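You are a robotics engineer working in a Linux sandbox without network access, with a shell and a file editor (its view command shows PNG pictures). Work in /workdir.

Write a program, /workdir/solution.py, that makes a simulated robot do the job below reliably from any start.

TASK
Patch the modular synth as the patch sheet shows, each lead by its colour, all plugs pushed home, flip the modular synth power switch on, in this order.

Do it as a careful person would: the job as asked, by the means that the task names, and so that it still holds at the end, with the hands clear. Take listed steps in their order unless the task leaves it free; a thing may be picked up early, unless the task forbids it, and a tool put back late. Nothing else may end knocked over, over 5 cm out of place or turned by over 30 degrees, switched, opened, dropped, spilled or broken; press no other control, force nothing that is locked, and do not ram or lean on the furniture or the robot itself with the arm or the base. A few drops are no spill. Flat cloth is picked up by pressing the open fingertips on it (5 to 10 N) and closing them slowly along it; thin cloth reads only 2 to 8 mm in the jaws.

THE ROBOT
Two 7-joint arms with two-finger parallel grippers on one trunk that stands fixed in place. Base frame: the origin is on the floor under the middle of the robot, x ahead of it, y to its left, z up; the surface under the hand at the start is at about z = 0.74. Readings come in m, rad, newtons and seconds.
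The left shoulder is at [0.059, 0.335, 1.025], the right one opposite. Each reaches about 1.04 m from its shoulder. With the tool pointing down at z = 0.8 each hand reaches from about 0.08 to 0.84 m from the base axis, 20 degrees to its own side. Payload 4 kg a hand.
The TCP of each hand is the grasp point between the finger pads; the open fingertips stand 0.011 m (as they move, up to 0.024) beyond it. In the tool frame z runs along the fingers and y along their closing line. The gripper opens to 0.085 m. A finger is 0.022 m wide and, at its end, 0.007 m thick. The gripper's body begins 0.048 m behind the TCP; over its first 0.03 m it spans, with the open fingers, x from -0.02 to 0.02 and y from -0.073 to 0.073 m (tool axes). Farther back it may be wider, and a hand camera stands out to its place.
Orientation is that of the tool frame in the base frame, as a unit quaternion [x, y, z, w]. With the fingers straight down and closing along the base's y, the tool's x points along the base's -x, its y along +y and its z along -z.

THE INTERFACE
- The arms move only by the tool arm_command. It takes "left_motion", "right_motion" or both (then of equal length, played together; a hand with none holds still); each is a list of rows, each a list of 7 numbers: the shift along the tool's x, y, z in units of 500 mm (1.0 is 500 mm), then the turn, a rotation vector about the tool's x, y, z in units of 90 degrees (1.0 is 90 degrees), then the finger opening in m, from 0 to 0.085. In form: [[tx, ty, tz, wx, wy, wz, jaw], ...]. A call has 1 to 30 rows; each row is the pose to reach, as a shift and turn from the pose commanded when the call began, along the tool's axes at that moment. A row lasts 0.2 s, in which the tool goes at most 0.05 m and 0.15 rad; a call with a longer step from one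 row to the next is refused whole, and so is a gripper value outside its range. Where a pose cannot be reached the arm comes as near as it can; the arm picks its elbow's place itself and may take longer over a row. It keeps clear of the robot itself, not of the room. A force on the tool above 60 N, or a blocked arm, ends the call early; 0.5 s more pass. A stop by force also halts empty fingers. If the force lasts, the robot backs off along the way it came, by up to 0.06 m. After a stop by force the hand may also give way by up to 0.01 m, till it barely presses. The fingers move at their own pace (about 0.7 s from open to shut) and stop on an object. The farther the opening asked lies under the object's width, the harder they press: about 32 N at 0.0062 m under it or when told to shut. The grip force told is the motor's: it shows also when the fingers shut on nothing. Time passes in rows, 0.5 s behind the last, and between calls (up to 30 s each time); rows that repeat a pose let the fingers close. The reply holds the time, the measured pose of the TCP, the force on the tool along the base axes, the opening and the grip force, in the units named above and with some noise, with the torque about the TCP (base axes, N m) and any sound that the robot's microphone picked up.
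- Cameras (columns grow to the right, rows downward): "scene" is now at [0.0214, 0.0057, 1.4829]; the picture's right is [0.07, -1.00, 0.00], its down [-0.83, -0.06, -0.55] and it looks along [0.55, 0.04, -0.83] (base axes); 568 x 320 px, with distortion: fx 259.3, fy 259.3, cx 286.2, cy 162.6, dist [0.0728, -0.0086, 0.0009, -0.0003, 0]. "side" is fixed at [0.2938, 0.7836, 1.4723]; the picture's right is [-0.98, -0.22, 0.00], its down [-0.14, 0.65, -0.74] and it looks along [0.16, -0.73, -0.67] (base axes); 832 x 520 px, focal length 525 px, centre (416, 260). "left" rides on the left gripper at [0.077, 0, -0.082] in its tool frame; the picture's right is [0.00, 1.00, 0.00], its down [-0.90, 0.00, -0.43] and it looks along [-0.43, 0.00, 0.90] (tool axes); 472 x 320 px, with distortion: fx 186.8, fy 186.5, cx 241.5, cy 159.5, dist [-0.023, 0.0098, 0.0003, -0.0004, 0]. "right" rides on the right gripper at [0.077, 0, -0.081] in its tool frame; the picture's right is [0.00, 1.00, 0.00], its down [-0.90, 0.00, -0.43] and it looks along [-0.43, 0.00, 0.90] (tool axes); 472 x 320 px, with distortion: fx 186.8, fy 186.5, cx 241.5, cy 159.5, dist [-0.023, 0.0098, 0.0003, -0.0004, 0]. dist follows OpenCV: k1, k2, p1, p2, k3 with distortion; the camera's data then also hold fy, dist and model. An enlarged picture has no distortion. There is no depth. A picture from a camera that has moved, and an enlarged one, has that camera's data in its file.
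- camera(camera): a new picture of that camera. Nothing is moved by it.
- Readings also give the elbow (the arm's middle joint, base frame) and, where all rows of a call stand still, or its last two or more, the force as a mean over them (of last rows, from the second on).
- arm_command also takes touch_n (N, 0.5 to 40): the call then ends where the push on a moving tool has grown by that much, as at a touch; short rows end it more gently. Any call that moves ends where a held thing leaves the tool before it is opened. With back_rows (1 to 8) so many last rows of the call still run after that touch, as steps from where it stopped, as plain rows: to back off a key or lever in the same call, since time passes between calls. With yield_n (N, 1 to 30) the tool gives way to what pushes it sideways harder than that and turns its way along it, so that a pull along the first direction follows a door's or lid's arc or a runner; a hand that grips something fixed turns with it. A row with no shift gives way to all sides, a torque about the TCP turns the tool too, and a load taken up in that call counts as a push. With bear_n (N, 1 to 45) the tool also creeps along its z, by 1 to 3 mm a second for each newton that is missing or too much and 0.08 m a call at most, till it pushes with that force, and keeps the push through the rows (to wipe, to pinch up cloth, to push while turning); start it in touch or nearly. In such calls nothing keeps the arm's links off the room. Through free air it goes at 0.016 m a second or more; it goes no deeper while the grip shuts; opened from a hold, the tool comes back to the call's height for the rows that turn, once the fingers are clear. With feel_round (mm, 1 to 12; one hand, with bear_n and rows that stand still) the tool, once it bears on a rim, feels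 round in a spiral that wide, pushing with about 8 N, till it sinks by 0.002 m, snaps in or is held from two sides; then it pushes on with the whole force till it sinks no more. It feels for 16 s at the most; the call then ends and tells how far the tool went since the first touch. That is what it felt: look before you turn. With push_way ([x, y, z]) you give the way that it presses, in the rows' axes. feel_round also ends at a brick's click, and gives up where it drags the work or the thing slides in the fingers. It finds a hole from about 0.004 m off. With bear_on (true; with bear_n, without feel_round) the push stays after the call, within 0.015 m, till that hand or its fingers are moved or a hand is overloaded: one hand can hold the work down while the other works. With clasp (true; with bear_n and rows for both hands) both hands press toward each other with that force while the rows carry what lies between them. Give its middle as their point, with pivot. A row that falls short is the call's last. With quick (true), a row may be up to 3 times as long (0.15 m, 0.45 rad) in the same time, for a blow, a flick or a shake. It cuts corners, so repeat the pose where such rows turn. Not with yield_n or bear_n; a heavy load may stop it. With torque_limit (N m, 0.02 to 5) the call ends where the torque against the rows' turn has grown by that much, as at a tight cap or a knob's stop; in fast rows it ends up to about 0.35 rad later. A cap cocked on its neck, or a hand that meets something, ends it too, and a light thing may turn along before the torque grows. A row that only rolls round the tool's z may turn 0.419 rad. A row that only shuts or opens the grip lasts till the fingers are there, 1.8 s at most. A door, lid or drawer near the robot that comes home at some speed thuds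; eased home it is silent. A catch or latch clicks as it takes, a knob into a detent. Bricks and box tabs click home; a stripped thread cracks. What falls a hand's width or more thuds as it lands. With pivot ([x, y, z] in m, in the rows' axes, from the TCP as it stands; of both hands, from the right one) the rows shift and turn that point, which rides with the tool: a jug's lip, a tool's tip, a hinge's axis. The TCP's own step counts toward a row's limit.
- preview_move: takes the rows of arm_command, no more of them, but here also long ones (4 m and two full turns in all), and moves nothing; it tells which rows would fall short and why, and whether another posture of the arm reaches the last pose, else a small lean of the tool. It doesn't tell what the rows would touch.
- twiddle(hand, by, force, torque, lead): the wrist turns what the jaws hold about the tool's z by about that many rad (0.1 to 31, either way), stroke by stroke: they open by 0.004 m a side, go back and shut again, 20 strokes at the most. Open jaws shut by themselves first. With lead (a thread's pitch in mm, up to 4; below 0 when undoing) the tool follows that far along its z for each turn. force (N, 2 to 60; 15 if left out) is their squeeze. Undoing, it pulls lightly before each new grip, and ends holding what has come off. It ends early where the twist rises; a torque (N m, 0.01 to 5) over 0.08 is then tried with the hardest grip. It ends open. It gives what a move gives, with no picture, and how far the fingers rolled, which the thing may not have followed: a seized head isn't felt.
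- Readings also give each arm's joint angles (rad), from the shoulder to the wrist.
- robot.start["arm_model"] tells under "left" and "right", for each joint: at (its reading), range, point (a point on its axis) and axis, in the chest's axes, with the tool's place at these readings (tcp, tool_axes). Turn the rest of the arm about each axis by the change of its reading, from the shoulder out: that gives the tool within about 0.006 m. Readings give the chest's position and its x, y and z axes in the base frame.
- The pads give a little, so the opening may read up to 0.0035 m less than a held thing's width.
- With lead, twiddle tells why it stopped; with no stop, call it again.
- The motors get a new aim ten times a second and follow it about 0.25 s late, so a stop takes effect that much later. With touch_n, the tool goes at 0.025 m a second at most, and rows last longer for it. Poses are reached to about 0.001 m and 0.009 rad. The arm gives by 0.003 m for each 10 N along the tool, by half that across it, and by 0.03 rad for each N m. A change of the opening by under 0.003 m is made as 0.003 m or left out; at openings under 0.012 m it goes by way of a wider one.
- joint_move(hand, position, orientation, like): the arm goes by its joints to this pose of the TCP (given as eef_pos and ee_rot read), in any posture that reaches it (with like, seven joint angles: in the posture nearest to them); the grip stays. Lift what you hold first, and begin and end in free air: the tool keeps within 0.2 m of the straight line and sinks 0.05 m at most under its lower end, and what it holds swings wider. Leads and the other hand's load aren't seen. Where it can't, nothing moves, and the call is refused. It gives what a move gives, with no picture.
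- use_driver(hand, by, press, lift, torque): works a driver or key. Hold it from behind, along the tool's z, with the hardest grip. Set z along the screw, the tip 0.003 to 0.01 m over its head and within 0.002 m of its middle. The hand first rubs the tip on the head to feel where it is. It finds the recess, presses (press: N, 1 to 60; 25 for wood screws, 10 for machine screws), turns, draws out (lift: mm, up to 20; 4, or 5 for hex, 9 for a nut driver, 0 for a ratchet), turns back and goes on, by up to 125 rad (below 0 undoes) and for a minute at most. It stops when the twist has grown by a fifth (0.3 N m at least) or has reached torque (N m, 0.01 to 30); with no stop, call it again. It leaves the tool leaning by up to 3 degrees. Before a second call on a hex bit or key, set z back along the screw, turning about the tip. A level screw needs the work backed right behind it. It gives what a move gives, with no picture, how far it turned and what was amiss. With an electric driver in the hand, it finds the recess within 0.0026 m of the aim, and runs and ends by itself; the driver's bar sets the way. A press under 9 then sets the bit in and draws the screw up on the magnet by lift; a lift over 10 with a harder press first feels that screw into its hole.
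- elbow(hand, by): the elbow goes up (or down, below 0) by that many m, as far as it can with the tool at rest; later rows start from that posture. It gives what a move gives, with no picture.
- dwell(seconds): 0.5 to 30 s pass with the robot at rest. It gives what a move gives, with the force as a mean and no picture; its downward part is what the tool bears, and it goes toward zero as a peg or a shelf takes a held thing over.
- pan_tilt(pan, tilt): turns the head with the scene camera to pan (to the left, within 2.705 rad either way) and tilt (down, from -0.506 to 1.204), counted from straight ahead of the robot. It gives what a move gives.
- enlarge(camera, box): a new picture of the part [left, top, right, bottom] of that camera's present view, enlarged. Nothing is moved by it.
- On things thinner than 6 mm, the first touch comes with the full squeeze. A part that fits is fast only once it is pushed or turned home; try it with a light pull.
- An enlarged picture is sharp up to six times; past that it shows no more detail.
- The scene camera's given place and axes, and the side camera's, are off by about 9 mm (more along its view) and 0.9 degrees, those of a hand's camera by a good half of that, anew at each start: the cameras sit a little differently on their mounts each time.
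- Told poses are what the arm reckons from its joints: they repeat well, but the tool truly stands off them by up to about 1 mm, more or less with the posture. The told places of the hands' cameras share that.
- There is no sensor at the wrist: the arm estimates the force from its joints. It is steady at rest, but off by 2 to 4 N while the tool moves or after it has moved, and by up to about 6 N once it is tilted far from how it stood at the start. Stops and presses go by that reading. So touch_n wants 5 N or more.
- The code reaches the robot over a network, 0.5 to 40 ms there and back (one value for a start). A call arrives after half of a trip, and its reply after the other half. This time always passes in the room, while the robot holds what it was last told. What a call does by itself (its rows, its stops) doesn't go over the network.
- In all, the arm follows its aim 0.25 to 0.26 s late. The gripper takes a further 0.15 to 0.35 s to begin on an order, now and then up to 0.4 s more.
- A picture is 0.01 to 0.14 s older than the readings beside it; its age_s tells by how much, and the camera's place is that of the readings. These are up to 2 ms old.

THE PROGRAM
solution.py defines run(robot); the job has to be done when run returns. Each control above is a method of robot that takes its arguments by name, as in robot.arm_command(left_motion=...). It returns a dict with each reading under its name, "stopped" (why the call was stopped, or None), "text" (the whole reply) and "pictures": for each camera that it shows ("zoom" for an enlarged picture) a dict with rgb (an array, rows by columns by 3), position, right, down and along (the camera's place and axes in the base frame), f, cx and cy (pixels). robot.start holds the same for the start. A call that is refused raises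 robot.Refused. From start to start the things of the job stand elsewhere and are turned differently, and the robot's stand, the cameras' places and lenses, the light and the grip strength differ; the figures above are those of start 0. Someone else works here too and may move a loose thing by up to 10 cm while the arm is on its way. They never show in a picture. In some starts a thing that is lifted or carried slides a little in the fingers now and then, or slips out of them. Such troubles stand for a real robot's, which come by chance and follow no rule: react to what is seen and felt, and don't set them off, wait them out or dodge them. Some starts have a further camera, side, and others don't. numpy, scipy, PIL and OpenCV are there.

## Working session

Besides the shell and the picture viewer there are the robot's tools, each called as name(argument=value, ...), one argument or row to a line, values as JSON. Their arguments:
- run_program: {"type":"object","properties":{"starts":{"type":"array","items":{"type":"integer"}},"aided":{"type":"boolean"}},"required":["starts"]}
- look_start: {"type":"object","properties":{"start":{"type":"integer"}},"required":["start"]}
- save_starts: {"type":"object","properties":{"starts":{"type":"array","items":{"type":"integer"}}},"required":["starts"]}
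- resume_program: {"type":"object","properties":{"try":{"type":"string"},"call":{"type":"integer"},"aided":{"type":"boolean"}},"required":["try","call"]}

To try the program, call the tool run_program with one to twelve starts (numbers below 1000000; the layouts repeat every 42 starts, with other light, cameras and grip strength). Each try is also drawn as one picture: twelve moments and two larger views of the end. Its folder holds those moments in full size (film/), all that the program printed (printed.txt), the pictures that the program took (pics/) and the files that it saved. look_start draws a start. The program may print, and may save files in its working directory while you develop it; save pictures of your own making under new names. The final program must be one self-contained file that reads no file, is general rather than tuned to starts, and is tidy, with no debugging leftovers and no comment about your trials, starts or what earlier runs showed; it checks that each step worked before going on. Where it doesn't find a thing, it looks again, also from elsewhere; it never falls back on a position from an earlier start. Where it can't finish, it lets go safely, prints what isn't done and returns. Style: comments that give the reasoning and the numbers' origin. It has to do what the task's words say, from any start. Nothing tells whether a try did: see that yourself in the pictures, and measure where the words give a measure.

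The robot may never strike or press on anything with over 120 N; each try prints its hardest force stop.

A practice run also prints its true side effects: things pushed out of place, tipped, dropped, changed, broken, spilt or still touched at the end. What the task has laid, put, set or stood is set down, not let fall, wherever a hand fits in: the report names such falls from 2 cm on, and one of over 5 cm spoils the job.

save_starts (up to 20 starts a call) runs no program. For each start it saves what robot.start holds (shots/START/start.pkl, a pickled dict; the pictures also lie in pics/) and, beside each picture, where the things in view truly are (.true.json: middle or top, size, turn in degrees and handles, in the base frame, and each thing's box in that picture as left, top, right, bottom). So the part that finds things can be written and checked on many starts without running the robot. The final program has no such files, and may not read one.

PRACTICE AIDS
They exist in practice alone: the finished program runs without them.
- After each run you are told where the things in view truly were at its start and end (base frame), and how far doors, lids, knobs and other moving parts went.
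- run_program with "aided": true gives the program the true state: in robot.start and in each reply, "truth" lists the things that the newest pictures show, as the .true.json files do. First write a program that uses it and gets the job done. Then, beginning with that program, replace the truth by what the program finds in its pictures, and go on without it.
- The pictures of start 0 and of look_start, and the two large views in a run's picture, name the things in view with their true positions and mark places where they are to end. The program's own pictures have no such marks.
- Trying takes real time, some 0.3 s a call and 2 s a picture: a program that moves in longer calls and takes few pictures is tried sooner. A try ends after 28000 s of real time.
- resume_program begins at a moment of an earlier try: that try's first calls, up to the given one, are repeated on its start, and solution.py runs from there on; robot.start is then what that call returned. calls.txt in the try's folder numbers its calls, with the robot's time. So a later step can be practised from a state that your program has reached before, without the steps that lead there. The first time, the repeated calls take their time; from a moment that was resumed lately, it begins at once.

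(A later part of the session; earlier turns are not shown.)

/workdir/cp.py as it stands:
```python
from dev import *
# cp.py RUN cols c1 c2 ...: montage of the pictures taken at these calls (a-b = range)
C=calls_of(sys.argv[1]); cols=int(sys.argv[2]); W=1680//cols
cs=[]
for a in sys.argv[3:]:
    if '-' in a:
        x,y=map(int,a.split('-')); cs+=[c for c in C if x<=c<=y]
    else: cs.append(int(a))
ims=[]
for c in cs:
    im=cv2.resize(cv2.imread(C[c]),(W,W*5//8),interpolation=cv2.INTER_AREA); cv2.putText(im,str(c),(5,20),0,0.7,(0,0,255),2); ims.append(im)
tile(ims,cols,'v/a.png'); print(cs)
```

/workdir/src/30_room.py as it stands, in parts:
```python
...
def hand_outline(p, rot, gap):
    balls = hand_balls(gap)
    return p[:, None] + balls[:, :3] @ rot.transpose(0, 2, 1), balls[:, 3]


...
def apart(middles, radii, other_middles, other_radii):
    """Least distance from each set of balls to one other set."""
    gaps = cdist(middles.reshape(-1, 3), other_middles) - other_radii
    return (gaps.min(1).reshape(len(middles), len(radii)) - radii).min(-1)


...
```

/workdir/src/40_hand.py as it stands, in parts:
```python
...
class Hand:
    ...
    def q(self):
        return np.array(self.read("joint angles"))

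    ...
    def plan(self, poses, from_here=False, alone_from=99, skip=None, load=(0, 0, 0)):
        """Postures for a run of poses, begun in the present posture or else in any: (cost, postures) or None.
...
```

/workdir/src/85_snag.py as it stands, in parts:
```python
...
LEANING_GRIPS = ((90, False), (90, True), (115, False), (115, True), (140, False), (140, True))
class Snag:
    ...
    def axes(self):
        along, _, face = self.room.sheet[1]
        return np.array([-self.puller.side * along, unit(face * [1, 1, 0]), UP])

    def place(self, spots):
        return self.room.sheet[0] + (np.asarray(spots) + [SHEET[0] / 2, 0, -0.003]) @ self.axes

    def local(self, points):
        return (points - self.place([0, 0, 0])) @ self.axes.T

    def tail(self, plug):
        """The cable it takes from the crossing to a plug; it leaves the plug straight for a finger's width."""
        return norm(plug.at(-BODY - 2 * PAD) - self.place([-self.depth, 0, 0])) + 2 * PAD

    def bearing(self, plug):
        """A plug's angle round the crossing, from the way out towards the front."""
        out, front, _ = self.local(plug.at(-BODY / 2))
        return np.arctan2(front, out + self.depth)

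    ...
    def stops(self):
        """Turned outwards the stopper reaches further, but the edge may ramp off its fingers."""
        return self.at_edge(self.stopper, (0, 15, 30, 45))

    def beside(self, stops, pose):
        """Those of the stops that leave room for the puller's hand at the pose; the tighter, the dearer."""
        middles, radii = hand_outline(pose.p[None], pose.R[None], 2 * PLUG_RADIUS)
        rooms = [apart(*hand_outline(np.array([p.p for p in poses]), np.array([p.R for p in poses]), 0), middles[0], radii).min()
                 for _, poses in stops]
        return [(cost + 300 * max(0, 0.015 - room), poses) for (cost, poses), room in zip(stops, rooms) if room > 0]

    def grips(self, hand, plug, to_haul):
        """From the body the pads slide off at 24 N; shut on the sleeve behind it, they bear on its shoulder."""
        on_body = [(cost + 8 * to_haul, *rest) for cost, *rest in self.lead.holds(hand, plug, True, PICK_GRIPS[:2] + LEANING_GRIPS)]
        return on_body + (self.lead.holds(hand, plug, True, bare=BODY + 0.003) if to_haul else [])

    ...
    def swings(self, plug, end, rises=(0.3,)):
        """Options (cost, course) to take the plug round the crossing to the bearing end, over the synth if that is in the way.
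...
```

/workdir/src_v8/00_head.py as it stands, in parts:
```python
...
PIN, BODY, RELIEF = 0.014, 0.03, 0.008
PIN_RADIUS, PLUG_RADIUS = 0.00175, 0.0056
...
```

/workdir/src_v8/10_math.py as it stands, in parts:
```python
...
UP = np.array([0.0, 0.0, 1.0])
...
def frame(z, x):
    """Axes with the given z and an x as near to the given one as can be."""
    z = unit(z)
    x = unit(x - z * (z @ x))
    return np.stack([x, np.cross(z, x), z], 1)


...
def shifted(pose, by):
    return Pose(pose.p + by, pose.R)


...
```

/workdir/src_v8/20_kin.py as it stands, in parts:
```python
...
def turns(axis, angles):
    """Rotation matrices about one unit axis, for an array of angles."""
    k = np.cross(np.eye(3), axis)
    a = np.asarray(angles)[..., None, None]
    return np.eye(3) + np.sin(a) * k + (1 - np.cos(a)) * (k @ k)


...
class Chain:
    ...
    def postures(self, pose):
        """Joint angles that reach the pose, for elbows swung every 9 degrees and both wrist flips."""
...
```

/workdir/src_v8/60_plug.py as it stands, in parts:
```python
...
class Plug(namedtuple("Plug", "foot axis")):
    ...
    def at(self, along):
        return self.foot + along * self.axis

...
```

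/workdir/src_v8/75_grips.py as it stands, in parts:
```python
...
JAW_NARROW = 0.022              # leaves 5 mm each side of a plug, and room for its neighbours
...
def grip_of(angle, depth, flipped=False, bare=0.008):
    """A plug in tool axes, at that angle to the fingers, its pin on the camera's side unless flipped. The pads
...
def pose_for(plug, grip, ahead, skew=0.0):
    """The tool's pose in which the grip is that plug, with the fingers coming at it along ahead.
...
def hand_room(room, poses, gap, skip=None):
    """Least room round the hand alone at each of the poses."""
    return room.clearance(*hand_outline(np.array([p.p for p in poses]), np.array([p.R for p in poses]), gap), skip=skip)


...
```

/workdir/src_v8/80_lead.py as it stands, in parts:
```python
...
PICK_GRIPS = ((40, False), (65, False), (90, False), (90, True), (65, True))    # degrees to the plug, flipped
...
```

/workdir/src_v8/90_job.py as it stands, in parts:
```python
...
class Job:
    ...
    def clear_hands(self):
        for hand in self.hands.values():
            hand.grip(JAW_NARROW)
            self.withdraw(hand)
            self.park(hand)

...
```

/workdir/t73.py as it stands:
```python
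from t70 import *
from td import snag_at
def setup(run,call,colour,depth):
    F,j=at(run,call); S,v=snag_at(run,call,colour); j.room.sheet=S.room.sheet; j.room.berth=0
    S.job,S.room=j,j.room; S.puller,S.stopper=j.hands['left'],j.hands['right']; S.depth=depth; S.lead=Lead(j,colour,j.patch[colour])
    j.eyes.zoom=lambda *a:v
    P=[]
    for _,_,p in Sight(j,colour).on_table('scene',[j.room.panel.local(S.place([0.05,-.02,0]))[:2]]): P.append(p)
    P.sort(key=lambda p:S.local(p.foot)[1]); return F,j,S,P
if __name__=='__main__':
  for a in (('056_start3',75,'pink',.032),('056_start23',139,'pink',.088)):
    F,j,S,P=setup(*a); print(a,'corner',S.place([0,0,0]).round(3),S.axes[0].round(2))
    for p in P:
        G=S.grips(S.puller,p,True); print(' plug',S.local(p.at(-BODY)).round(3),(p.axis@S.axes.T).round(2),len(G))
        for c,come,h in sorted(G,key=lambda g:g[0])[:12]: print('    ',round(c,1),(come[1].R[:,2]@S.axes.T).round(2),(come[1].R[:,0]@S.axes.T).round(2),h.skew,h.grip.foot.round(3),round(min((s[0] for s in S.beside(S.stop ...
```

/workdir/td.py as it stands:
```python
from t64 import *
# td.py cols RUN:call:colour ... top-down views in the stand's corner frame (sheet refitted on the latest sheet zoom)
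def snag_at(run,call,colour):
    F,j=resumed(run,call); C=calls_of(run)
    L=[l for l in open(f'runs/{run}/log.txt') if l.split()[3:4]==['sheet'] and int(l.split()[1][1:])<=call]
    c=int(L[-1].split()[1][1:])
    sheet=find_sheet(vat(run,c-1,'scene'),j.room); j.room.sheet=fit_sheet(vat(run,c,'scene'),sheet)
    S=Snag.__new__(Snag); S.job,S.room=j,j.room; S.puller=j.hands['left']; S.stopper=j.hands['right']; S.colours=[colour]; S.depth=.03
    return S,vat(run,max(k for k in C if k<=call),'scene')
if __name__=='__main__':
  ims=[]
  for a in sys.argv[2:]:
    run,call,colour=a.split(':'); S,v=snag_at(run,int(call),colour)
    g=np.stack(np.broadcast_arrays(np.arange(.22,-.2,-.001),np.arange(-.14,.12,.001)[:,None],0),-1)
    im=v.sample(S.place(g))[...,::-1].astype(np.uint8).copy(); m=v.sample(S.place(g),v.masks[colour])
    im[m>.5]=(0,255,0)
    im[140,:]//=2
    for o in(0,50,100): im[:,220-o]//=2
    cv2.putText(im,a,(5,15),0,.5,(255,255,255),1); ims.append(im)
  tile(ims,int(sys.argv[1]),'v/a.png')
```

View /workdir/v/a.png

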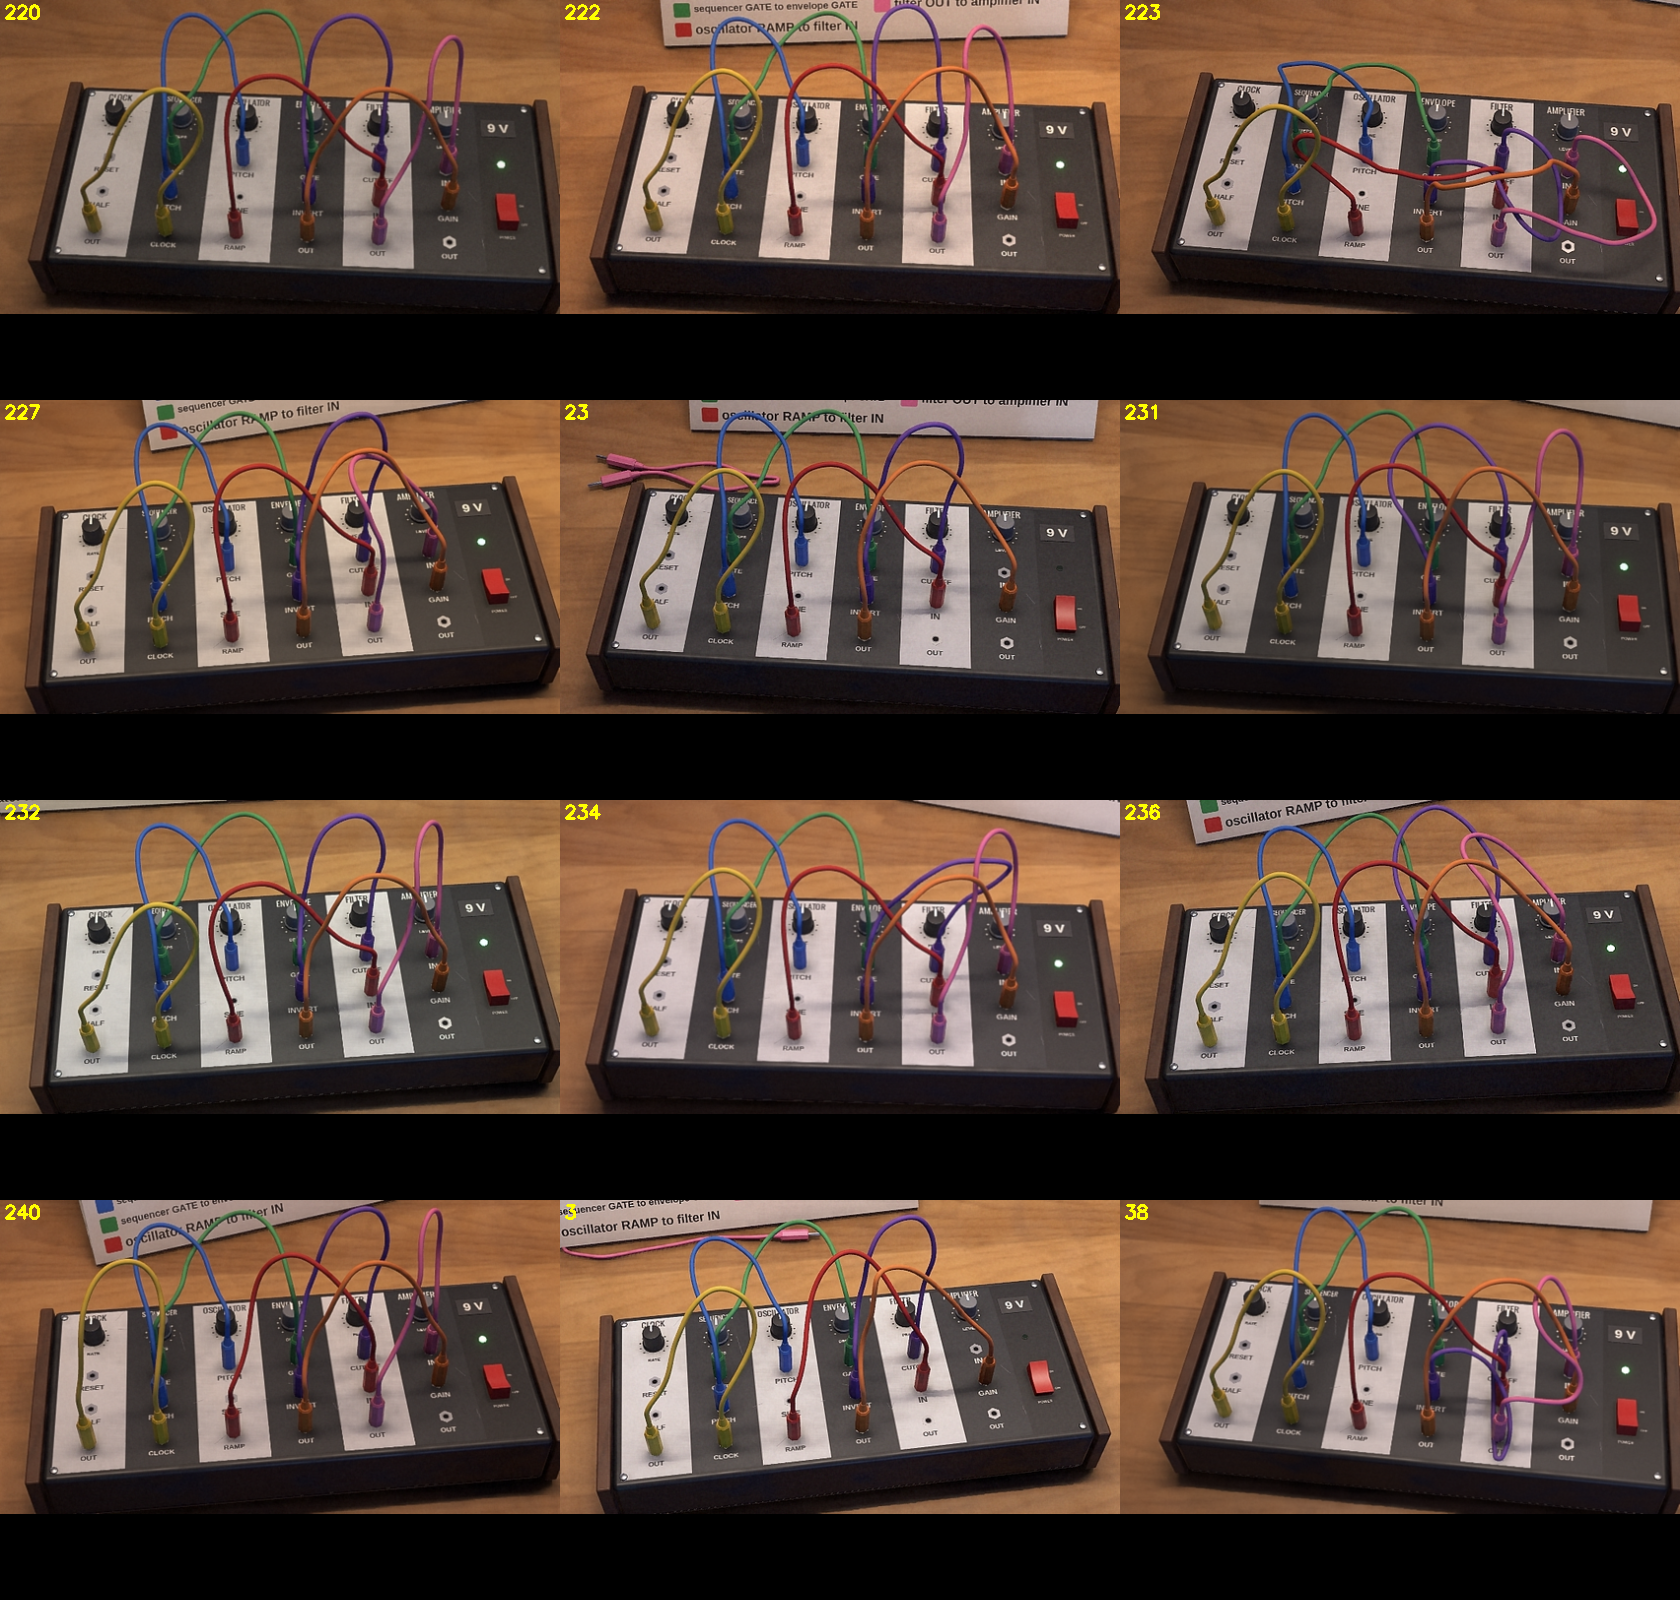

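```bash
cd /workdir; export OMP_NUM_THREADS=1; python cp.py 059_start23 4 826-834 868-870; python sm.py 059_start223 | cut -c1-200 | grep -n -i -B3 -A10 "pop" | head -70
```

```text
[826, 827, 828, 831, 833, 868, 870]
1-059_start223
2-green  78s c45: pickL89s catch |L a3.9 a0.3 h9.0* F9/4 |R a1.9 a0.8 h9.2* F20/6
3-blue   190s c147: pickL89s catch SWAP catch |R a2.7 a0.9 h12.8 FELT h2.8* F16/4 |L a2.1 h8.7* F14/4
4:purple 352s c275: pickL89s catch |R a0.5 h12.5 FELT h2.0* F15/2 |L a2.5 a0.5 h9.0* HEARD : pop F18/5  STRUCK (1, 1) []
5:blue   504s c391: HEARD : pop F-11/3 catch |R a3.3 a0.6 h9.2* F14/5 |L a2.0 h8.9* F12/4
6-red    617s c479: pickR89s catch |R a0.5 h9.4* F26/6 |L a4.0 a0.5 h8.9* F10/4
7-pink   735s c581: pickL89s catch |R a1.9 h9.3* F15/4 |L a4.5 a2.5 a1.9 a1.4 h9.0* F17/5
8-orange 857s c687: pickR89s catch |R a1.1 h9.9* F20/5 |L a3.0 a0.7 h9.1* F15/4
9:yellow 975s c785: pickL89s catch |L a3.4 a1.5 a0.6 h8.4* F18/5 |R a1.0 h8.4* F11/5 HEARD : click F4/3  LAMP ['scene', 'left', 'right'] [np.float32(1.4111111), np.  END True Counter({'snap': 16, 'pop':
```

View /workdir/v/a.png

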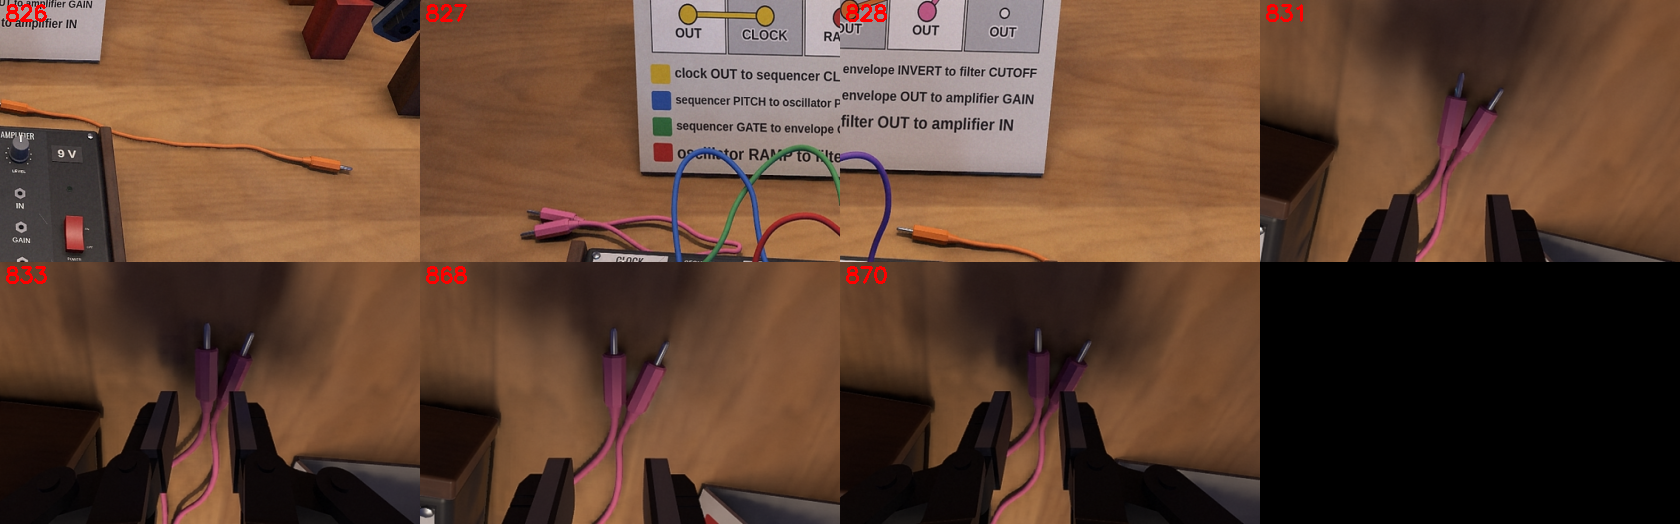

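```bash
cd /workdir; cat src/78_sight.py src/75_grips.py
```

```text
# ---------------------------------------------------------------- seeing one lead

class Sight:
    """Finds the plugs of one colour: lying, dangling, in the fingers and in a jack."""

    def __init__(self, job, colour):
        self.job, self.eyes, self.room, self.colour = job, job.eyes, job.room, colour

    def lying(self, view, near, half, axes, count=1):
        """Finds at the height of near and with the slope of the axes, which is what lets one camera do."""
        def on_its_level(plug):
            return [(plug.at(-BODY / 2)[2] - near[2]) / 0.0003, (plug.axis[2] - axes[0, 2]) / 0.02]

        return find_plugs([view], self.colour, lattice(near, (*half, 0), 0.0025), axes, on_its_level, count, strict=True)

    def in_space(self, views, near, half, step, axes, **how):
        """Finds anywhere in a box on which two of the views agree."""
        found = find_plugs(views, self.colour, lattice(near, half, step), axes, **how) if len(views) > 1 else []
        for find in found:  #DEV
            log("in_air", find.score, find.plug.foot, find.plug.axis, find.agree)  #DEV
            shot(views, find.plug)  #DEV
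        return [find for find in found if find.score > 0.44 and sorted(find.agree)[-2] >= 14]

    def crowding(self, view, plug):
        """The share of the table beside the plug, where the fingers come down, that leads take up.
        Seen aslant, the plug itself covers it up to 10 mm from its axis."""
        beside = 0.001 * np.r_[-20:-7:2, 8:21:2]
        spots = plug.at(np.linspace(-BODY, 0, 12)[:, None, None]) + beside[:, None] * np.cross(plug.axis, UP)
        return sum((view.sample(spots, view.masks[colour]) * (abs(beside) > 0.011 * (colour == self.colour))).mean() for colour in COLOURS)

    def on_table(self, camera, places):
        """Plugs flat on the table round these places (u, v), as (score, crowding, plug). A clear view gives
        a plug over 0.6; cables, wooden blocks and the sheet's drawing come to 0.5."""
        found = []
        for u, v in places:
            near = self.room.panel.place([u, v, PLUG_RADIUS - PANEL_HEIGHT])
            view = self.eyes.zoom(camera, lattice(near, (0.12, 0.2, 0), 0.04))
            found += [(score, self.crowding(view, plug), plug) for score, plug, agree in self.lying(view, near, (0.17, 0.24), flat_axes(), 3)
                      if score > 0.57 and agree[0] >= 20 and not self.eyes.behind_arm(view, plug.foot)]     # the gripper has bluish glints
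        return found

    def over_synth(self):
        """Plugs that have come down on the synth or on other leads, from the head and both parked hands."""
        found = []
        for u in (-0.17, 0.05, 0.27):
            near, half = self.room.panel.place([u, 0.02, 0.025]), (0.19, 0.125, 0.085)
            views = self.eyes.zooms(lattice(near, (0.15, 0.1, 0.05), 0.05))
            found += [(score, 0, plug) for score, plug, _ in self.in_space(views, near, half, 0.004, axes_round(UP, 180), count=3, strict=True)
                      if score > 0.5]
        return found

    def find_loose(self):
        """The lead's plugs as (crowding, plug). After a trouble it may lie anywhere, so it is sought more widely."""
        for hand in self.job.hands.values():
            self.job.park(hand)
        self.job.survey.follow_synth()
        self.job.survey.follow_sheet()
        found = self.on_table("scene", itertools.product((-0.28, 0.05, 0.38), (-0.13, 0.15)))
        if self.job.troubles or not found:
            # The head takes a raised plug for one further off on the table.
            head = self.eyes.lens("scene")
            raised = [item for item in self.over_synth() if item[2].at(-BODY / 2)[2] > self.room.table + 0.009]
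            found = raised + [item for item in found if all(norm(head.project(item[2].foot) - head.project(plug.foot)) > 6
                                                            for _, _, plug in raised)]
        for hand in self.job.hands.values():
            if not found:
                u = 0.05 - 0.3 * hand.side
                target = self.room.panel.place([u, 0.02, -PANEL_HEIGHT])
                hand.fly_to([self.eyes.facing(hand, target, attitude(0, np.radians(tilt)), 0.45) for tilt in (-10, 5, -25)])
                found = self.on_table(hand.name, [(u, -0.13), (u, 0.15)])
        plugs = []
        for _, crowding, plug in sorted(found, key=lambda item: -item[0]):
            if all(norm(plug.at(-BODY / 2) - other.at(-BODY / 2)) > 0.01 for _, other in plugs):
                plugs.append((crowding, plug))
        log("loose", [(round(float(s), 2), round(float(c), 2), p.foot) for s, c, p in found])
        if not plugs:
            raise Trouble("the lead is not to be seen")
        return plugs[:2]

    def look_again(self, hand, plug):
        """The lying plug, as the hand's own camera sees it."""
        axes = turns(UP, np.radians(np.arange(-15, 16, 5))) @ plug.axis
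        found = self.lying(self.eyes.zoom(hand.name, plug.surroundings(0.05)), plug.at(-BODY / 2), (0.025, 0.025), axes)
        log("lying", [(float(s), p.foot - plug.foot, p.axis, a) for s, p, a in found])
        if not found or found[0].score < 0.45:
            raise Trouble("the plug is not where it was")
        return found[0].plug

    def dangling(self, cameras, near, half):
        """The hanging plug, sought in that box and, unless it is clear there, in one twice as big:
        it may swing, and the cable's curl may hold it up level."""
        found = []
        for half in np.outer((1, 2), half):
            views = [self.eyes.zoom(camera, lattice(near, half + 0.03, 0.01)) for camera in cameras if self.eyes.lens(camera).shows(near, 10)]
            found += self.in_space(views, near, half, 0.002 + half.max() / 40, axes_round(-UP, 110))
            if found and found[0].score > 0.5:
                break
        return max(found, key=lambda find: find.score).plug if found else None

    def settled(self, cameras, plug):
        """The dangling plug, once two looks find it in the same place."""
        near, plug = plug.at(-BODY / 2), None
        for _ in range(6):
            before, plug = plug, self.dangling(cameras, near, (0.03,) * 3)
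            if plug and before and norm(plug.foot - before.foot) < 0.0025:
                return plug
            self.job.call("dwell", seconds=0.6 if plug and not before else 2.0)
        raise Trouble("the dangling plug is not to be seen at rest")

    def in_hand(self, hand, cameras, mounts):
        """Measure the held plug, which lies in the plane between the pads, but may have slid or turned in it.
        Tells whether it was plain to see."""
        hand.check_hold()
        pose, was = hand.pose, hand.held
        around = was.to_room(pose).surroundings(0.03)
        views = [self.eyes.zoom(camera, around) for camera in cameras if self.eyes.lens(camera).shows(around.mean(0), 10)]
        for view in views:
            view.remount(mounts[view.camera])
            aside = (view.p - pose.p) @ pose.R[:, 1]
            if abs(aside) > 0.015:      # the nearer finger hides part of it; 2 mm are added for the arm's error
                finger = itertools.product((-0.013, 0.013), np.sign(aside) * np.array([PLUG_RADIUS, 0.013]), (-0.04, 0.027))
                view.hide(pose.p + np.array(list(finger)) @ pose.R.T)

        def between_pads(plug):
            # What the views cannot tell (one camera alone sees no depth) stays as it was.
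            grip = plug.to_tool(pose)
            return [grip.at(-BODY / 2)[1] / 0.0015, grip.axis[1] / 0.02, *(grip.foot - was.foot) / 0.005, *(grip.axis - was.axis) / 0.15]

        middles = lattice(np.array([0, 0, 0.022]), (0.02, 0.002, 0.02), (0.002, 0.001, 0.002))
        axes = flat_axes(5)[:, [0, 2, 1]]
        found = find_plugs(views, self.colour, pose.p + middles @ pose.R.T, axes[axes @ was.axis > 0.4] @ pose.R.T,
                           between_pads, like=was.to_room(pose))
        for score, plug, agree in found:  #DEV
            grip = plug.to_tool(pose)  #DEV
            log("in_hand", hand.name, score, grip.foot * 1e3, np.degrees(np.arctan2(grip.axis[0], grip.axis[2])), grip.axis[1], agree, hand.gap)  #DEV
            shot(views, plug)  #DEV
        plain = bool(found) and found[0].score > 0.37 and max(found[0].agree) >= 16
        if plain:
            hand.held = found[0].plug.to_tool(pose)
        return plain

    def check_grip(self, hand):
        return self.in_hand(hand, (hand.name, "scene"), self.eyes.mounts)

    def standing(self, views, jack):
        """How high this lead's plug stands in the jack, as each view has it that shows it plainly."""
        mouth = self.room.panel.jack(jack)
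        middles = lattice(mouth + (BODY / 2 + 0.005) * UP, (0.001, 0.001, 0.007), 0.001)

        def upright(plug):
            return [*(plug.foot - mouth)[:2] / 0.0007, *plug.axis[:2] / 0.02]

        found = [find for view in views for find in find_plugs([view], self.colour, middles, -UP[None], upright, like=Plug(mouth, -UP))]
        log("standing", jack, [(round(float(s), 2), a[0], round(float(p.foot[2] - mouth[2]) * 1e3, 1)) for s, p, a in found])
        return [plug.foot[2] - mouth[2] for score, plug, agree in found if score > 0.45 and agree[0] >= 20]
# ---------------------------------------------------------------- grips

PAD = 0.011                     # half a finger's width
GRIP_ANGLE = np.radians(40)     # between tool and plug: with less the palm meets the cable, with more the camera the panel
JAW_NARROW = 0.022              # leaves 5 mm each side of a plug, and room for its neighbours
JAW_WIDE = 0.085
EMPTY = 0.0012                  # the opening reads less than this only on nothing; the 4 mm cable reads 2.5 mm


def grip_of(angle, depth, flipped=False, bare=0.008):
    """A plug in tool axes, at that angle to the fingers, its pin on the camera's side unless flipped. The pads
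    reach past its axis by depth and leave so much of the body bare, to stay off the panel when it is home."""
    side, tip = -1 if flipped else 1, fingertip(2 * PLUG_RADIUS)
    sin, cos = np.sin(angle), np.cos(angle)
    axis, ahead = np.array([side * sin, 0, cos]), np.array([-side * cos, 0, sin])
    return Plug((tip * cos + PAD * sin + bare) * axis + (tip * sin + PAD * abs(cos) - depth) * ahead, axis)


# For a plug that hangs or stands free: deeper would hide its outline from the other hand's camera.
FREE_GRIP = grip_of(GRIP_ANGLE, 0.009)
# The pads' lowest corners close round the cable's sleeve just behind the body and push on its shoulder.
SHOULDER_GRIP = grip_of(GRIP_ANGLE, 2 * PAD * np.cos(GRIP_ANGLE), bare=BODY + 0.001)


def pose_for(plug, grip, ahead, skew=0.0):
    """The tool's pose in which the grip is that plug, with the fingers coming at it along ahead.
    With skew they stand turned about that way, and will swing a loose plug into line as they close."""
    if skew:
        axis = rotation(skew * ahead) @ plug.axis
        plug = Plug(plug.at(-0.02) + 0.02 * axis, axis)     # the pads' corner comes 20 mm behind the foot
    axes = frame(plug.axis, ahead) @ frame(grip.axis, UP).T
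    return Pose(plug.foot - axes @ grip.foot, axes)


def hand_room(room, poses, gap, skip=None):
    """Least room round the hand alone at each of the poses."""
    return room.clearance(*hand_outline(np.array([p.p for p in poses]), np.array([p.R for p in poses]), gap), skip=skip)


def in_turns(hands, courses):
    """Shares two hands' courses out in turns, so that they keep apart and the lead between them stays slack.
    Gives [(hand, postures)] with the fewest turns, or None."""
    (middles_a, radii_a), (middles_b, radii_b) = (arm_outline(h.chain, q, h.gap) for h, q in zip(hands, courses))
    room = np.array([apart(middles_b, radii_b, middles, radii_a) for middles in middles_a])
    ends = []
    for hand, q in zip(hands, courses):
        p, rot = hand.chain.forward(q)[:2]
        ends.append(p + rot @ hand.held.at(-BODY))
    span = ends[0][:, None] - ends[1]
    # A level span needs 70 mm of the cable for its two bends, a hanging one has only one bend.
    slack = np.maximum(CABLE - 0.07 + 0.15 * abs(span[..., 2]), norm(span[0, 0]) + 0.002) - norm(span)
    fine = (room > min(0.012, room[0, 0] - 0.002)) & (slack > 0)
    ways, queue = {(0, 0): []}, [(0, 0)]
    for here in queue:
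        for k in (0, 1):
            there = list(here)
            while there[k] + 1 < fine.shape[k]:
                there[k] += 1
                if not fine[tuple(there)]:
                    break
                if tuple(there) not in ways:
                    ways[tuple(there)] = ways[here] + [(hands[k], courses[k][here[k]:there[k] + 1])]
                    queue.append(tuple(there))
    return ways.get((fine.shape[0] - 1, fine.shape[1] - 1))
```

```bash
cd /workdir; export OMP_NUM_THREADS=1; sed -n '/c43 /,/c86 /p' runs/059_start3/log.txt | cut -c1-200 | grep -v "in_air\|synth" | head -30; python cp.py 059_start3 3 45 46 47 62 68 71 82 83 84
```

```text
[78s c43 f0] emerging {'yellow': 0.0, 'green': 0.0, 'blue': 0.2, 'red': 0.59, 'purple': 0.0, 'orange': 0.0, 'pink': 1.0}
[78s c44 f0] crossing ['pink'] 0.034 0.015
[78s c47 f0] take left 8.4645 Plug(foot=array([0.019 , 0.    , 0.0199]), axis=array([1., 0., 0.])) [ 0.2771 -0.1027 -0.9553] 0 0.022 [ 0.2927 -0.0407 -0.9553]
[87s c51 f0] lying [(0.8960612502138354, array([-0.0058,  0.0026,  0.    ]), array([0.3824, 0.924 , 0.0002]), [38])]
[88s c53 f0] lying [(0.7464159974255437, array([ 0.0007, -0.0006,  0.    ]), array([0.3945, 0.9189, 0.0002]), [32])]
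[92s c56 f0] touch [-0.0003  0.0004  0.0035] True [ 0.  -0.3  0.6]
[94s c58 f0] gap 0.0117 30.0
[101s c65 f0] sheet [-13.5164  -6.7556   0.0393] 3.3886
[101s c65 f0] tow 0.0551
[103s c68 f0] sheet [-15.2805   1.8519  -0.0458] 3.4724
[103s c68 f0] tow 0.0271
[105s c71 f0] sheet [-15.3115   6.319   -0.1296] 3.0586
[105s c71 f0] tow -0.0001
[118s c81 f0] sheet [0.0013 0.0347 0.0885] 0.0083
[118s c82 f0] crossing ['pink'] 0.031 0.005
[118s c84 f0] plugs ['pink'] [ 0.0295 -0.0157  0.0028] [-0.2631  0.0182  0.0028] 0.031 0.0704 0.2328
[118s c85 f0] crowding 0.1006
[118s c85 f0] TROUBLE the lead under the stand cannot be reached
[125s c92 f0] sheet [ 0.0013 -0.0025 -0.    ] 0.0013
[125s c93 f0] crossing ['pink'] 0.031 0.005
[125s c95 f0] plugs ['pink'] [ 0.0298 -0.0155  0.0028] [-0.2631  0.0183  0.0028] 0.031 0.0707 0.2329
[125s c96 f0] crowding 0.1002
[125s c96 f0] TROUBLE the lead under the stand cannot be reached
[132s c103 f0] sheet [-0.0014  0.0003 -0.0006] 0.0006
[132s c104 f0] crossing ['pink'] 0.031 0.005
[132s c106 f0] plugs ['pink'] [ 0.0296 -0.0157  0.0028] [-0.2631  0.0182  0.0028] 0.031 0.0706 0.2329
[132s c107 f0] crowding 0.0991
[132s c107 f0] TROUBLE the lead under the stand cannot be reached
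[139s c114 f0] sheet [ 0.0049  0.0021 -0.0001] -0.0005
[139s c115 f0] crossing ['pink'] 0.031 0.005Traceback (most recent call last):
  File "/workdir/cp.py", line 11, in <module>
    im=cv2.resize(cv2.imread(C[c]),(W,W*5//8),interpolation=cv2.INTER_AREA); cv2.putText(im,str(c),(5,20),0,0.7,(0,0,255),2); ims.append(im)
                             ~^^^
KeyError: 62
```

View /workdir/v/a.png

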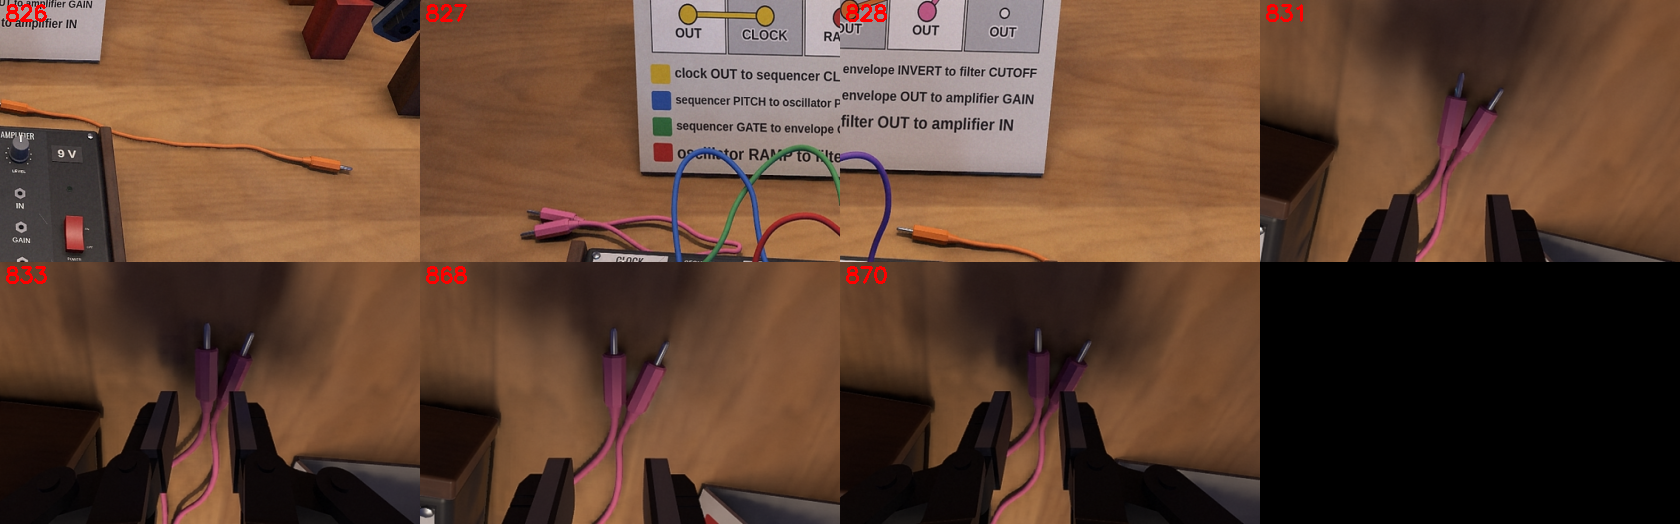

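```bash
cd /workdir; export OMP_NUM_THREADS=1; python cp.py 059_start3 3 45 81-84 ; cat > t83.py <<'EOF'
from t73 import *
F,j,S,P=setup('059_start3',83,'pink',.031); j.clear_hands()
print('corner',S.place([0,0,0]).round(3),S.axes.round(2), j.room.panel.local(S.place([0,0,0])).round(3))
for c,p in S.stops(): print('   stop',round(c,2),(p[-1].R[:,2]@S.axes.T).round(2))
p=P[0]; print(S.local(p.at(-BODY)),p.axis@S.axes.T)
h=S.puller
for deg,fl in PICK_GRIPS[:2]+LEANING_GRIPS:
  for bare in (0.008,BODY+.003,0,-0.005):
    grip=grip_of(np.radians(deg),PLUG_RADIUS-0.001,fl,bare)
    down=frame(p.axis,-UP)[:,0]; out=[]
    for roll,skew in ((0,0),(0,-.3),(0,.3),(0,-.55),(0,.55),(.3,0),(-.3,0),(.55,0),(-.55,0)):
        ahead=turns(p.axis,roll)@down; pose=pose_for(p,grip,ahead,skew)
        come=[shifted(pose,-0.09*ahead),pose]
        out.append(f"{hand_room(j.room,[pose],JAW_NARROW+.022*abs(skew))[0]*1e3:4.0f}{'+' if h.plan(come,alone_from=0) else ('.' if len(h.chain.postures(pose)) else ' ')}")
    print(deg,fl,round(bare,3),*out)
EOF
python t83.py
```

```text
[45, 81, 82, 83, 84]
corner [0.737 0.217 0.742] [[-0.04  1.   -0.  ]
 [-1.   -0.04  0.  ]
 [ 0.    0.    1.  ]] [-0.249  0.239 -0.059]
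   stop 1.43 [-0.   -0.82 -0.57]
   stop 2.11 [-0.   -0.91 -0.42]
   stop 2.98 [ 0.18 -0.68 -0.71]
   stop 3.2 [ 0.21 -0.79 -0.57]
   stop 2.94 [ 0.23 -0.88 -0.42]
   stop 5.42 [ 0.35 -0.61 -0.71]
   stop 5.54 [ 0.41 -0.71 -0.57]
   stop 5.9 [ 0.29 -0.5  -0.82]
   stop 5.38 [ 0.45 -0.78 -0.42]
[ 0.0295 -0.0157  0.0028] [0.8887 0.4585 0.0002]
40 False 0.008  -55   -91   -34   -93   -34   -93   -44  -120   -38 
40 False 0.033  -65   -98   -53  -106   -36  -103   -54  -130   -48 
40 False 0  -51   -86   -31   -89   -35   -89   -41  -114   -35 
40 False -0.005  -49   -83   -30   -90   -35   -87   -39  -110   -33 
65 False 0.008  -23   -41   -16   -29   -18.  -46    -3.  -46     4+
65 False 0.033  -34   -57   -28   -47   -26.  -56   -19   -62   -11.
65 False 0  -19   -36   -11   -25   -10.  -43    -0.  -39    10+
65 False -0.005  -17   -33    -7   -23    -6.  -38     2.  -34    13+
90 False 0.008    8+    1.   18+    1.   17+   -5    16+    7    11+
90 False 0.033   -2.  -16.   -2.  -18.   -6.  -27    -3.  -15    -4.
90 False 0   12+    8+   20+    8+   22+    2    16+   11    11+
90 False -0.005   15+   12+   22+   12+   22+    7    16+   11    11+
90 True 0.008   -6.  -23.   14+  -25.   17+  -36    16+  -27    11+
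90 True 0.033  -16.  -39.   -2.  -38.   -6.  -46    -3.  -49    -4.
90 True 0   -3.  -19.   15+  -21.   22+  -32    16+  -20    11+
90 True -0.005   -1.  -15.   16+  -18.   22+  -28    16+  -15    11+
115 False 0.008   24+   19+   24+   13+   24+   18+   18+   13    13+
115 False 0.033    2+   -0.    8+   -1+    7+    4.    1.    5     1.
115 False 0   24+   24+   24+   19+   24+   18+   18+   13    13+
115 False -0.005   24+   24+   24+   23+   24+   18+   18+   13    13+
115 True 0.008   24+   19+   24+   13+   24+   18+   18+   13    13+
115 True 0.033    2+   -0.    8+   -1+    7+   -3.    1.    5     1.
115 True 0   24+   24+   24+   19+   24+   18+   18+   13    13+
115 True -0.005   24+   24+   24+   23+   24+   18+   18+   13    13+
140 False 0.008    4+    4+    4+    4+    4+    3+    3+    1.    1.
140 False 0.033    4+    4+    4+    2+    4+    3+    3+    1.    1.
140 False 0    4+    4+    4+    4+    4+    3+    3+    1.    1.
140 False -0.005    4+    4+    4+    4+    4+    3+    3+    1.    1.
140 True 0.008   24+   24+   24+   19+   25+   17+   17+    6.    6+
140 True 0.033    8+    4+   15+    2+   13+   10+    7+    6.    6+
140 True 0   24+   24+   24+   25+   25+   17+   17+    6.    6+
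140 True -0.005   24+   24+   24+   25+   25+   17+   17+    6.    6+
```

View /workdir/v/a.png

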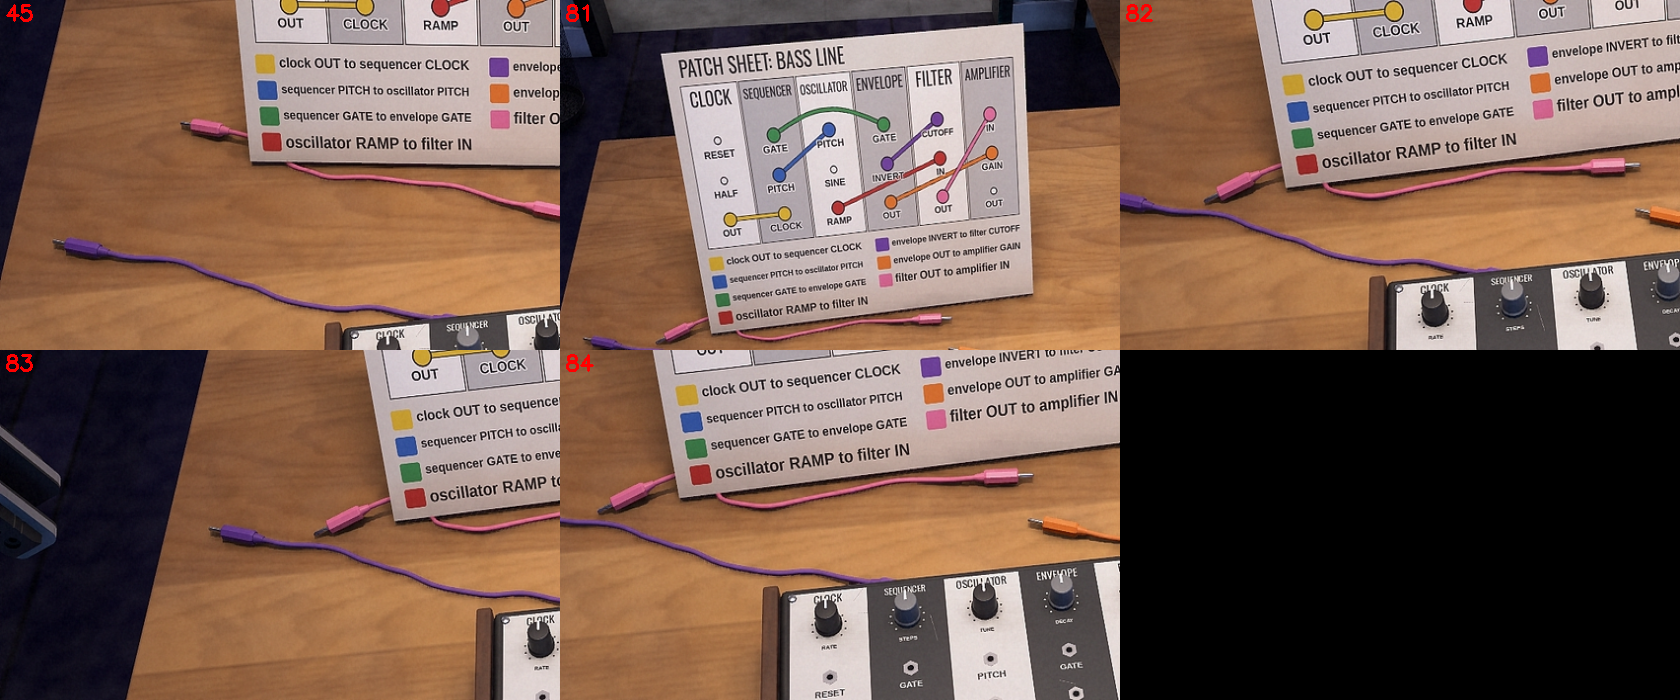

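```bash
cd /workdir; export OMP_NUM_THREADS=1; cat > t84.py <<'EOF'
from t73 import *
F,j,S,P=setup('059_start3',83,'pink',.031); j.clear_hands()
p=P[0]; hand=S.puller; stops=S.stops(); print('tail',S.tail(p),'bearing',S.bearing(p))
for (cost, come, hold), (more, course) in itertools.product(S.grips(hand, p, True), S.swings(p, -0.08)):
    poses = [pose_for(on_way, hold.grip, ahead) for on_way, ahead in course]
    b=min((stop[0] for stop in S.beside(stops, poses[-1])), default=np.inf)
    middles, radii = hand_outline(poses[-1].p[None], poses[-1].R[None], 2 * PLUG_RADIUS)
    r=max(apart(*hand_outline(np.array([q.p for q in ps]), np.array([q.R for q in ps]), 0), middles[0], radii).min() for _, ps in stops)
    full=come + [shifted(come[1], 0.012 * UP)] + poses
    if hold.skew==0 and cost<13: print(round(cost,1),round(more,1),hold.grip.foot.round(3),hold.grip.axis.round(2),S.local(poses[-1].p).round(3),(poses[-1].R[:,2]@S.axes.T).round(2),round(b,1),round(r,3),
       hand_room(j.room,full,JAW_NARROW,'sheet').round(3),[len(hand.chain.postures(q)) for q in (poses[-1],shifted(poses[-1],.11*S.axes[0]))],bool(hand.plan(full,alone_from=0,skip='sheet')))
EOF
python t84.py | cut -c1-250 | head -60
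```

```text
tail 0.07046794083990782 bearing -0.11863375370167166
8.4 0.3 [0.019 0.    0.02 ] [1. 0. 0.] [ 0.042 -0.006  0.027] [ 0. -0. -1.] inf -0.018 [0.053 0.02  0.026 0.026 0.026 0.026 0.025] [67, 69] True
8.4 0.9 [0.019 0.    0.02 ] [1. 0. 0.] [0.042 0.    0.03 ] [ 0.   -0.3  -0.96] inf -0.026 [0.053 0.02  0.026 0.025 0.025 0.024 0.024] [77, 77] True
8.4 1.4 [0.019 0.    0.02 ] [1. 0. 0.] [0.042 0.005 0.032] [ 0.   -0.52 -0.85] inf -0.027 [0.053 0.02  0.026 0.024 0.024 0.024 0.023] [76, 78] True
8 0.3 [0.016 0.    0.017] [ 0.91  0.   -0.42] [ 0.054 -0.007  0.029] [-0.42  0.03 -0.91] 8.8 0.004 [0.059 0.024 0.036 0.028 0.028 0.028 0.028] [56, 60] True
8 0.9 [0.016 0.    0.017] [ 0.91  0.   -0.42] [0.054 0.    0.033] [-0.42 -0.24 -0.88] 8.9 0.003 [0.059 0.024 0.036 0.027 0.027 0.027 0.027] [74, 62] True
8 1.4 [0.016 0.    0.017] [ 0.91  0.   -0.42] [0.054 0.006 0.034] [-0.42 -0.45 -0.79] 8.9 0.003 [0.059 0.024 0.036 0.027 0.026 0.026 0.026] [69, 61] True
9 0.3 [-0.016  0.     0.017] [-0.91  0.   -0.42] [ 0.054 -0.007  0.029] [-0.42  0.03 -0.91] inf -0.004 [0.059 0.024 0.036 0.028 0.028 0.028 0.028] [56, 60] True
9 0.9 [-0.016  0.     0.017] [-0.91  0.   -0.42] [0.054 0.    0.033] [-0.42 -0.24 -0.88] inf -0.007 [0.059 0.024 0.036 0.027 0.027 0.027 0.027] [74, 62] True
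9 1.4 [-0.016  0.     0.017] [-0.91  0.   -0.42] [0.054 0.006 0.034] [-0.42 -0.45 -0.79] inf -0.002 [0.059 0.024 0.036 0.027 0.026 0.026 0.026] [69, 61] True
8.8 0.3 [0.013 0.    0.015] [ 0.64  0.   -0.77] [ 0.065 -0.008  0.027] [-0.76  0.06 -0.64] 2.8 0.011 [0.066 0.004 0.016 0.009 0.009 0.009 0.008] [64, 0] True
8.8 0.9 [0.013 0.    0.015] [ 0.64  0.   -0.77] [ 0.065 -0.002  0.031] [-0.76 -0.13 -0.63] 3.3 0.012 [0.066 0.004 0.016 0.017 0.017 0.016 0.015] [58, 68] True
8.8 1.4 [0.013 0.    0.015] [ 0.64  0.   -0.77] [0.065 0.004 0.032] [-0.76 -0.29 -0.58] 4.4 0.01 [0.066 0.004 0.016 0.02  0.02  0.02  0.019] [52, 58] True
9 0.3 [-0.013  0.     0.015] [-0.64  0.   -0.77] [ 0.065 -0.008  0.027] [-0.76  0.06 -0.64] 2.8 0.011 [0.066 0.024 0.036 0.029 0.028 0.028 0.028] [64, 0] True
9 0.9 [-0.013  0.     0.015] [-0.64  0.   -0.77] [ 0.065 -0.002  0.031] [-0.76 -0.13 -0.63] 3.3 0.012 [0.066 0.024 0.036 0.027 0.027 0.027 0.026] [58, 68] True
9 1.4 [-0.013  0.     0.015] [-0.64  0.   -0.77] [0.065 0.004 0.032] [-0.76 -0.29 -0.58] 4.4 0.01 [0.066 0.024 0.036 0.02  0.02  0.02  0.019] [52, 57] True
```

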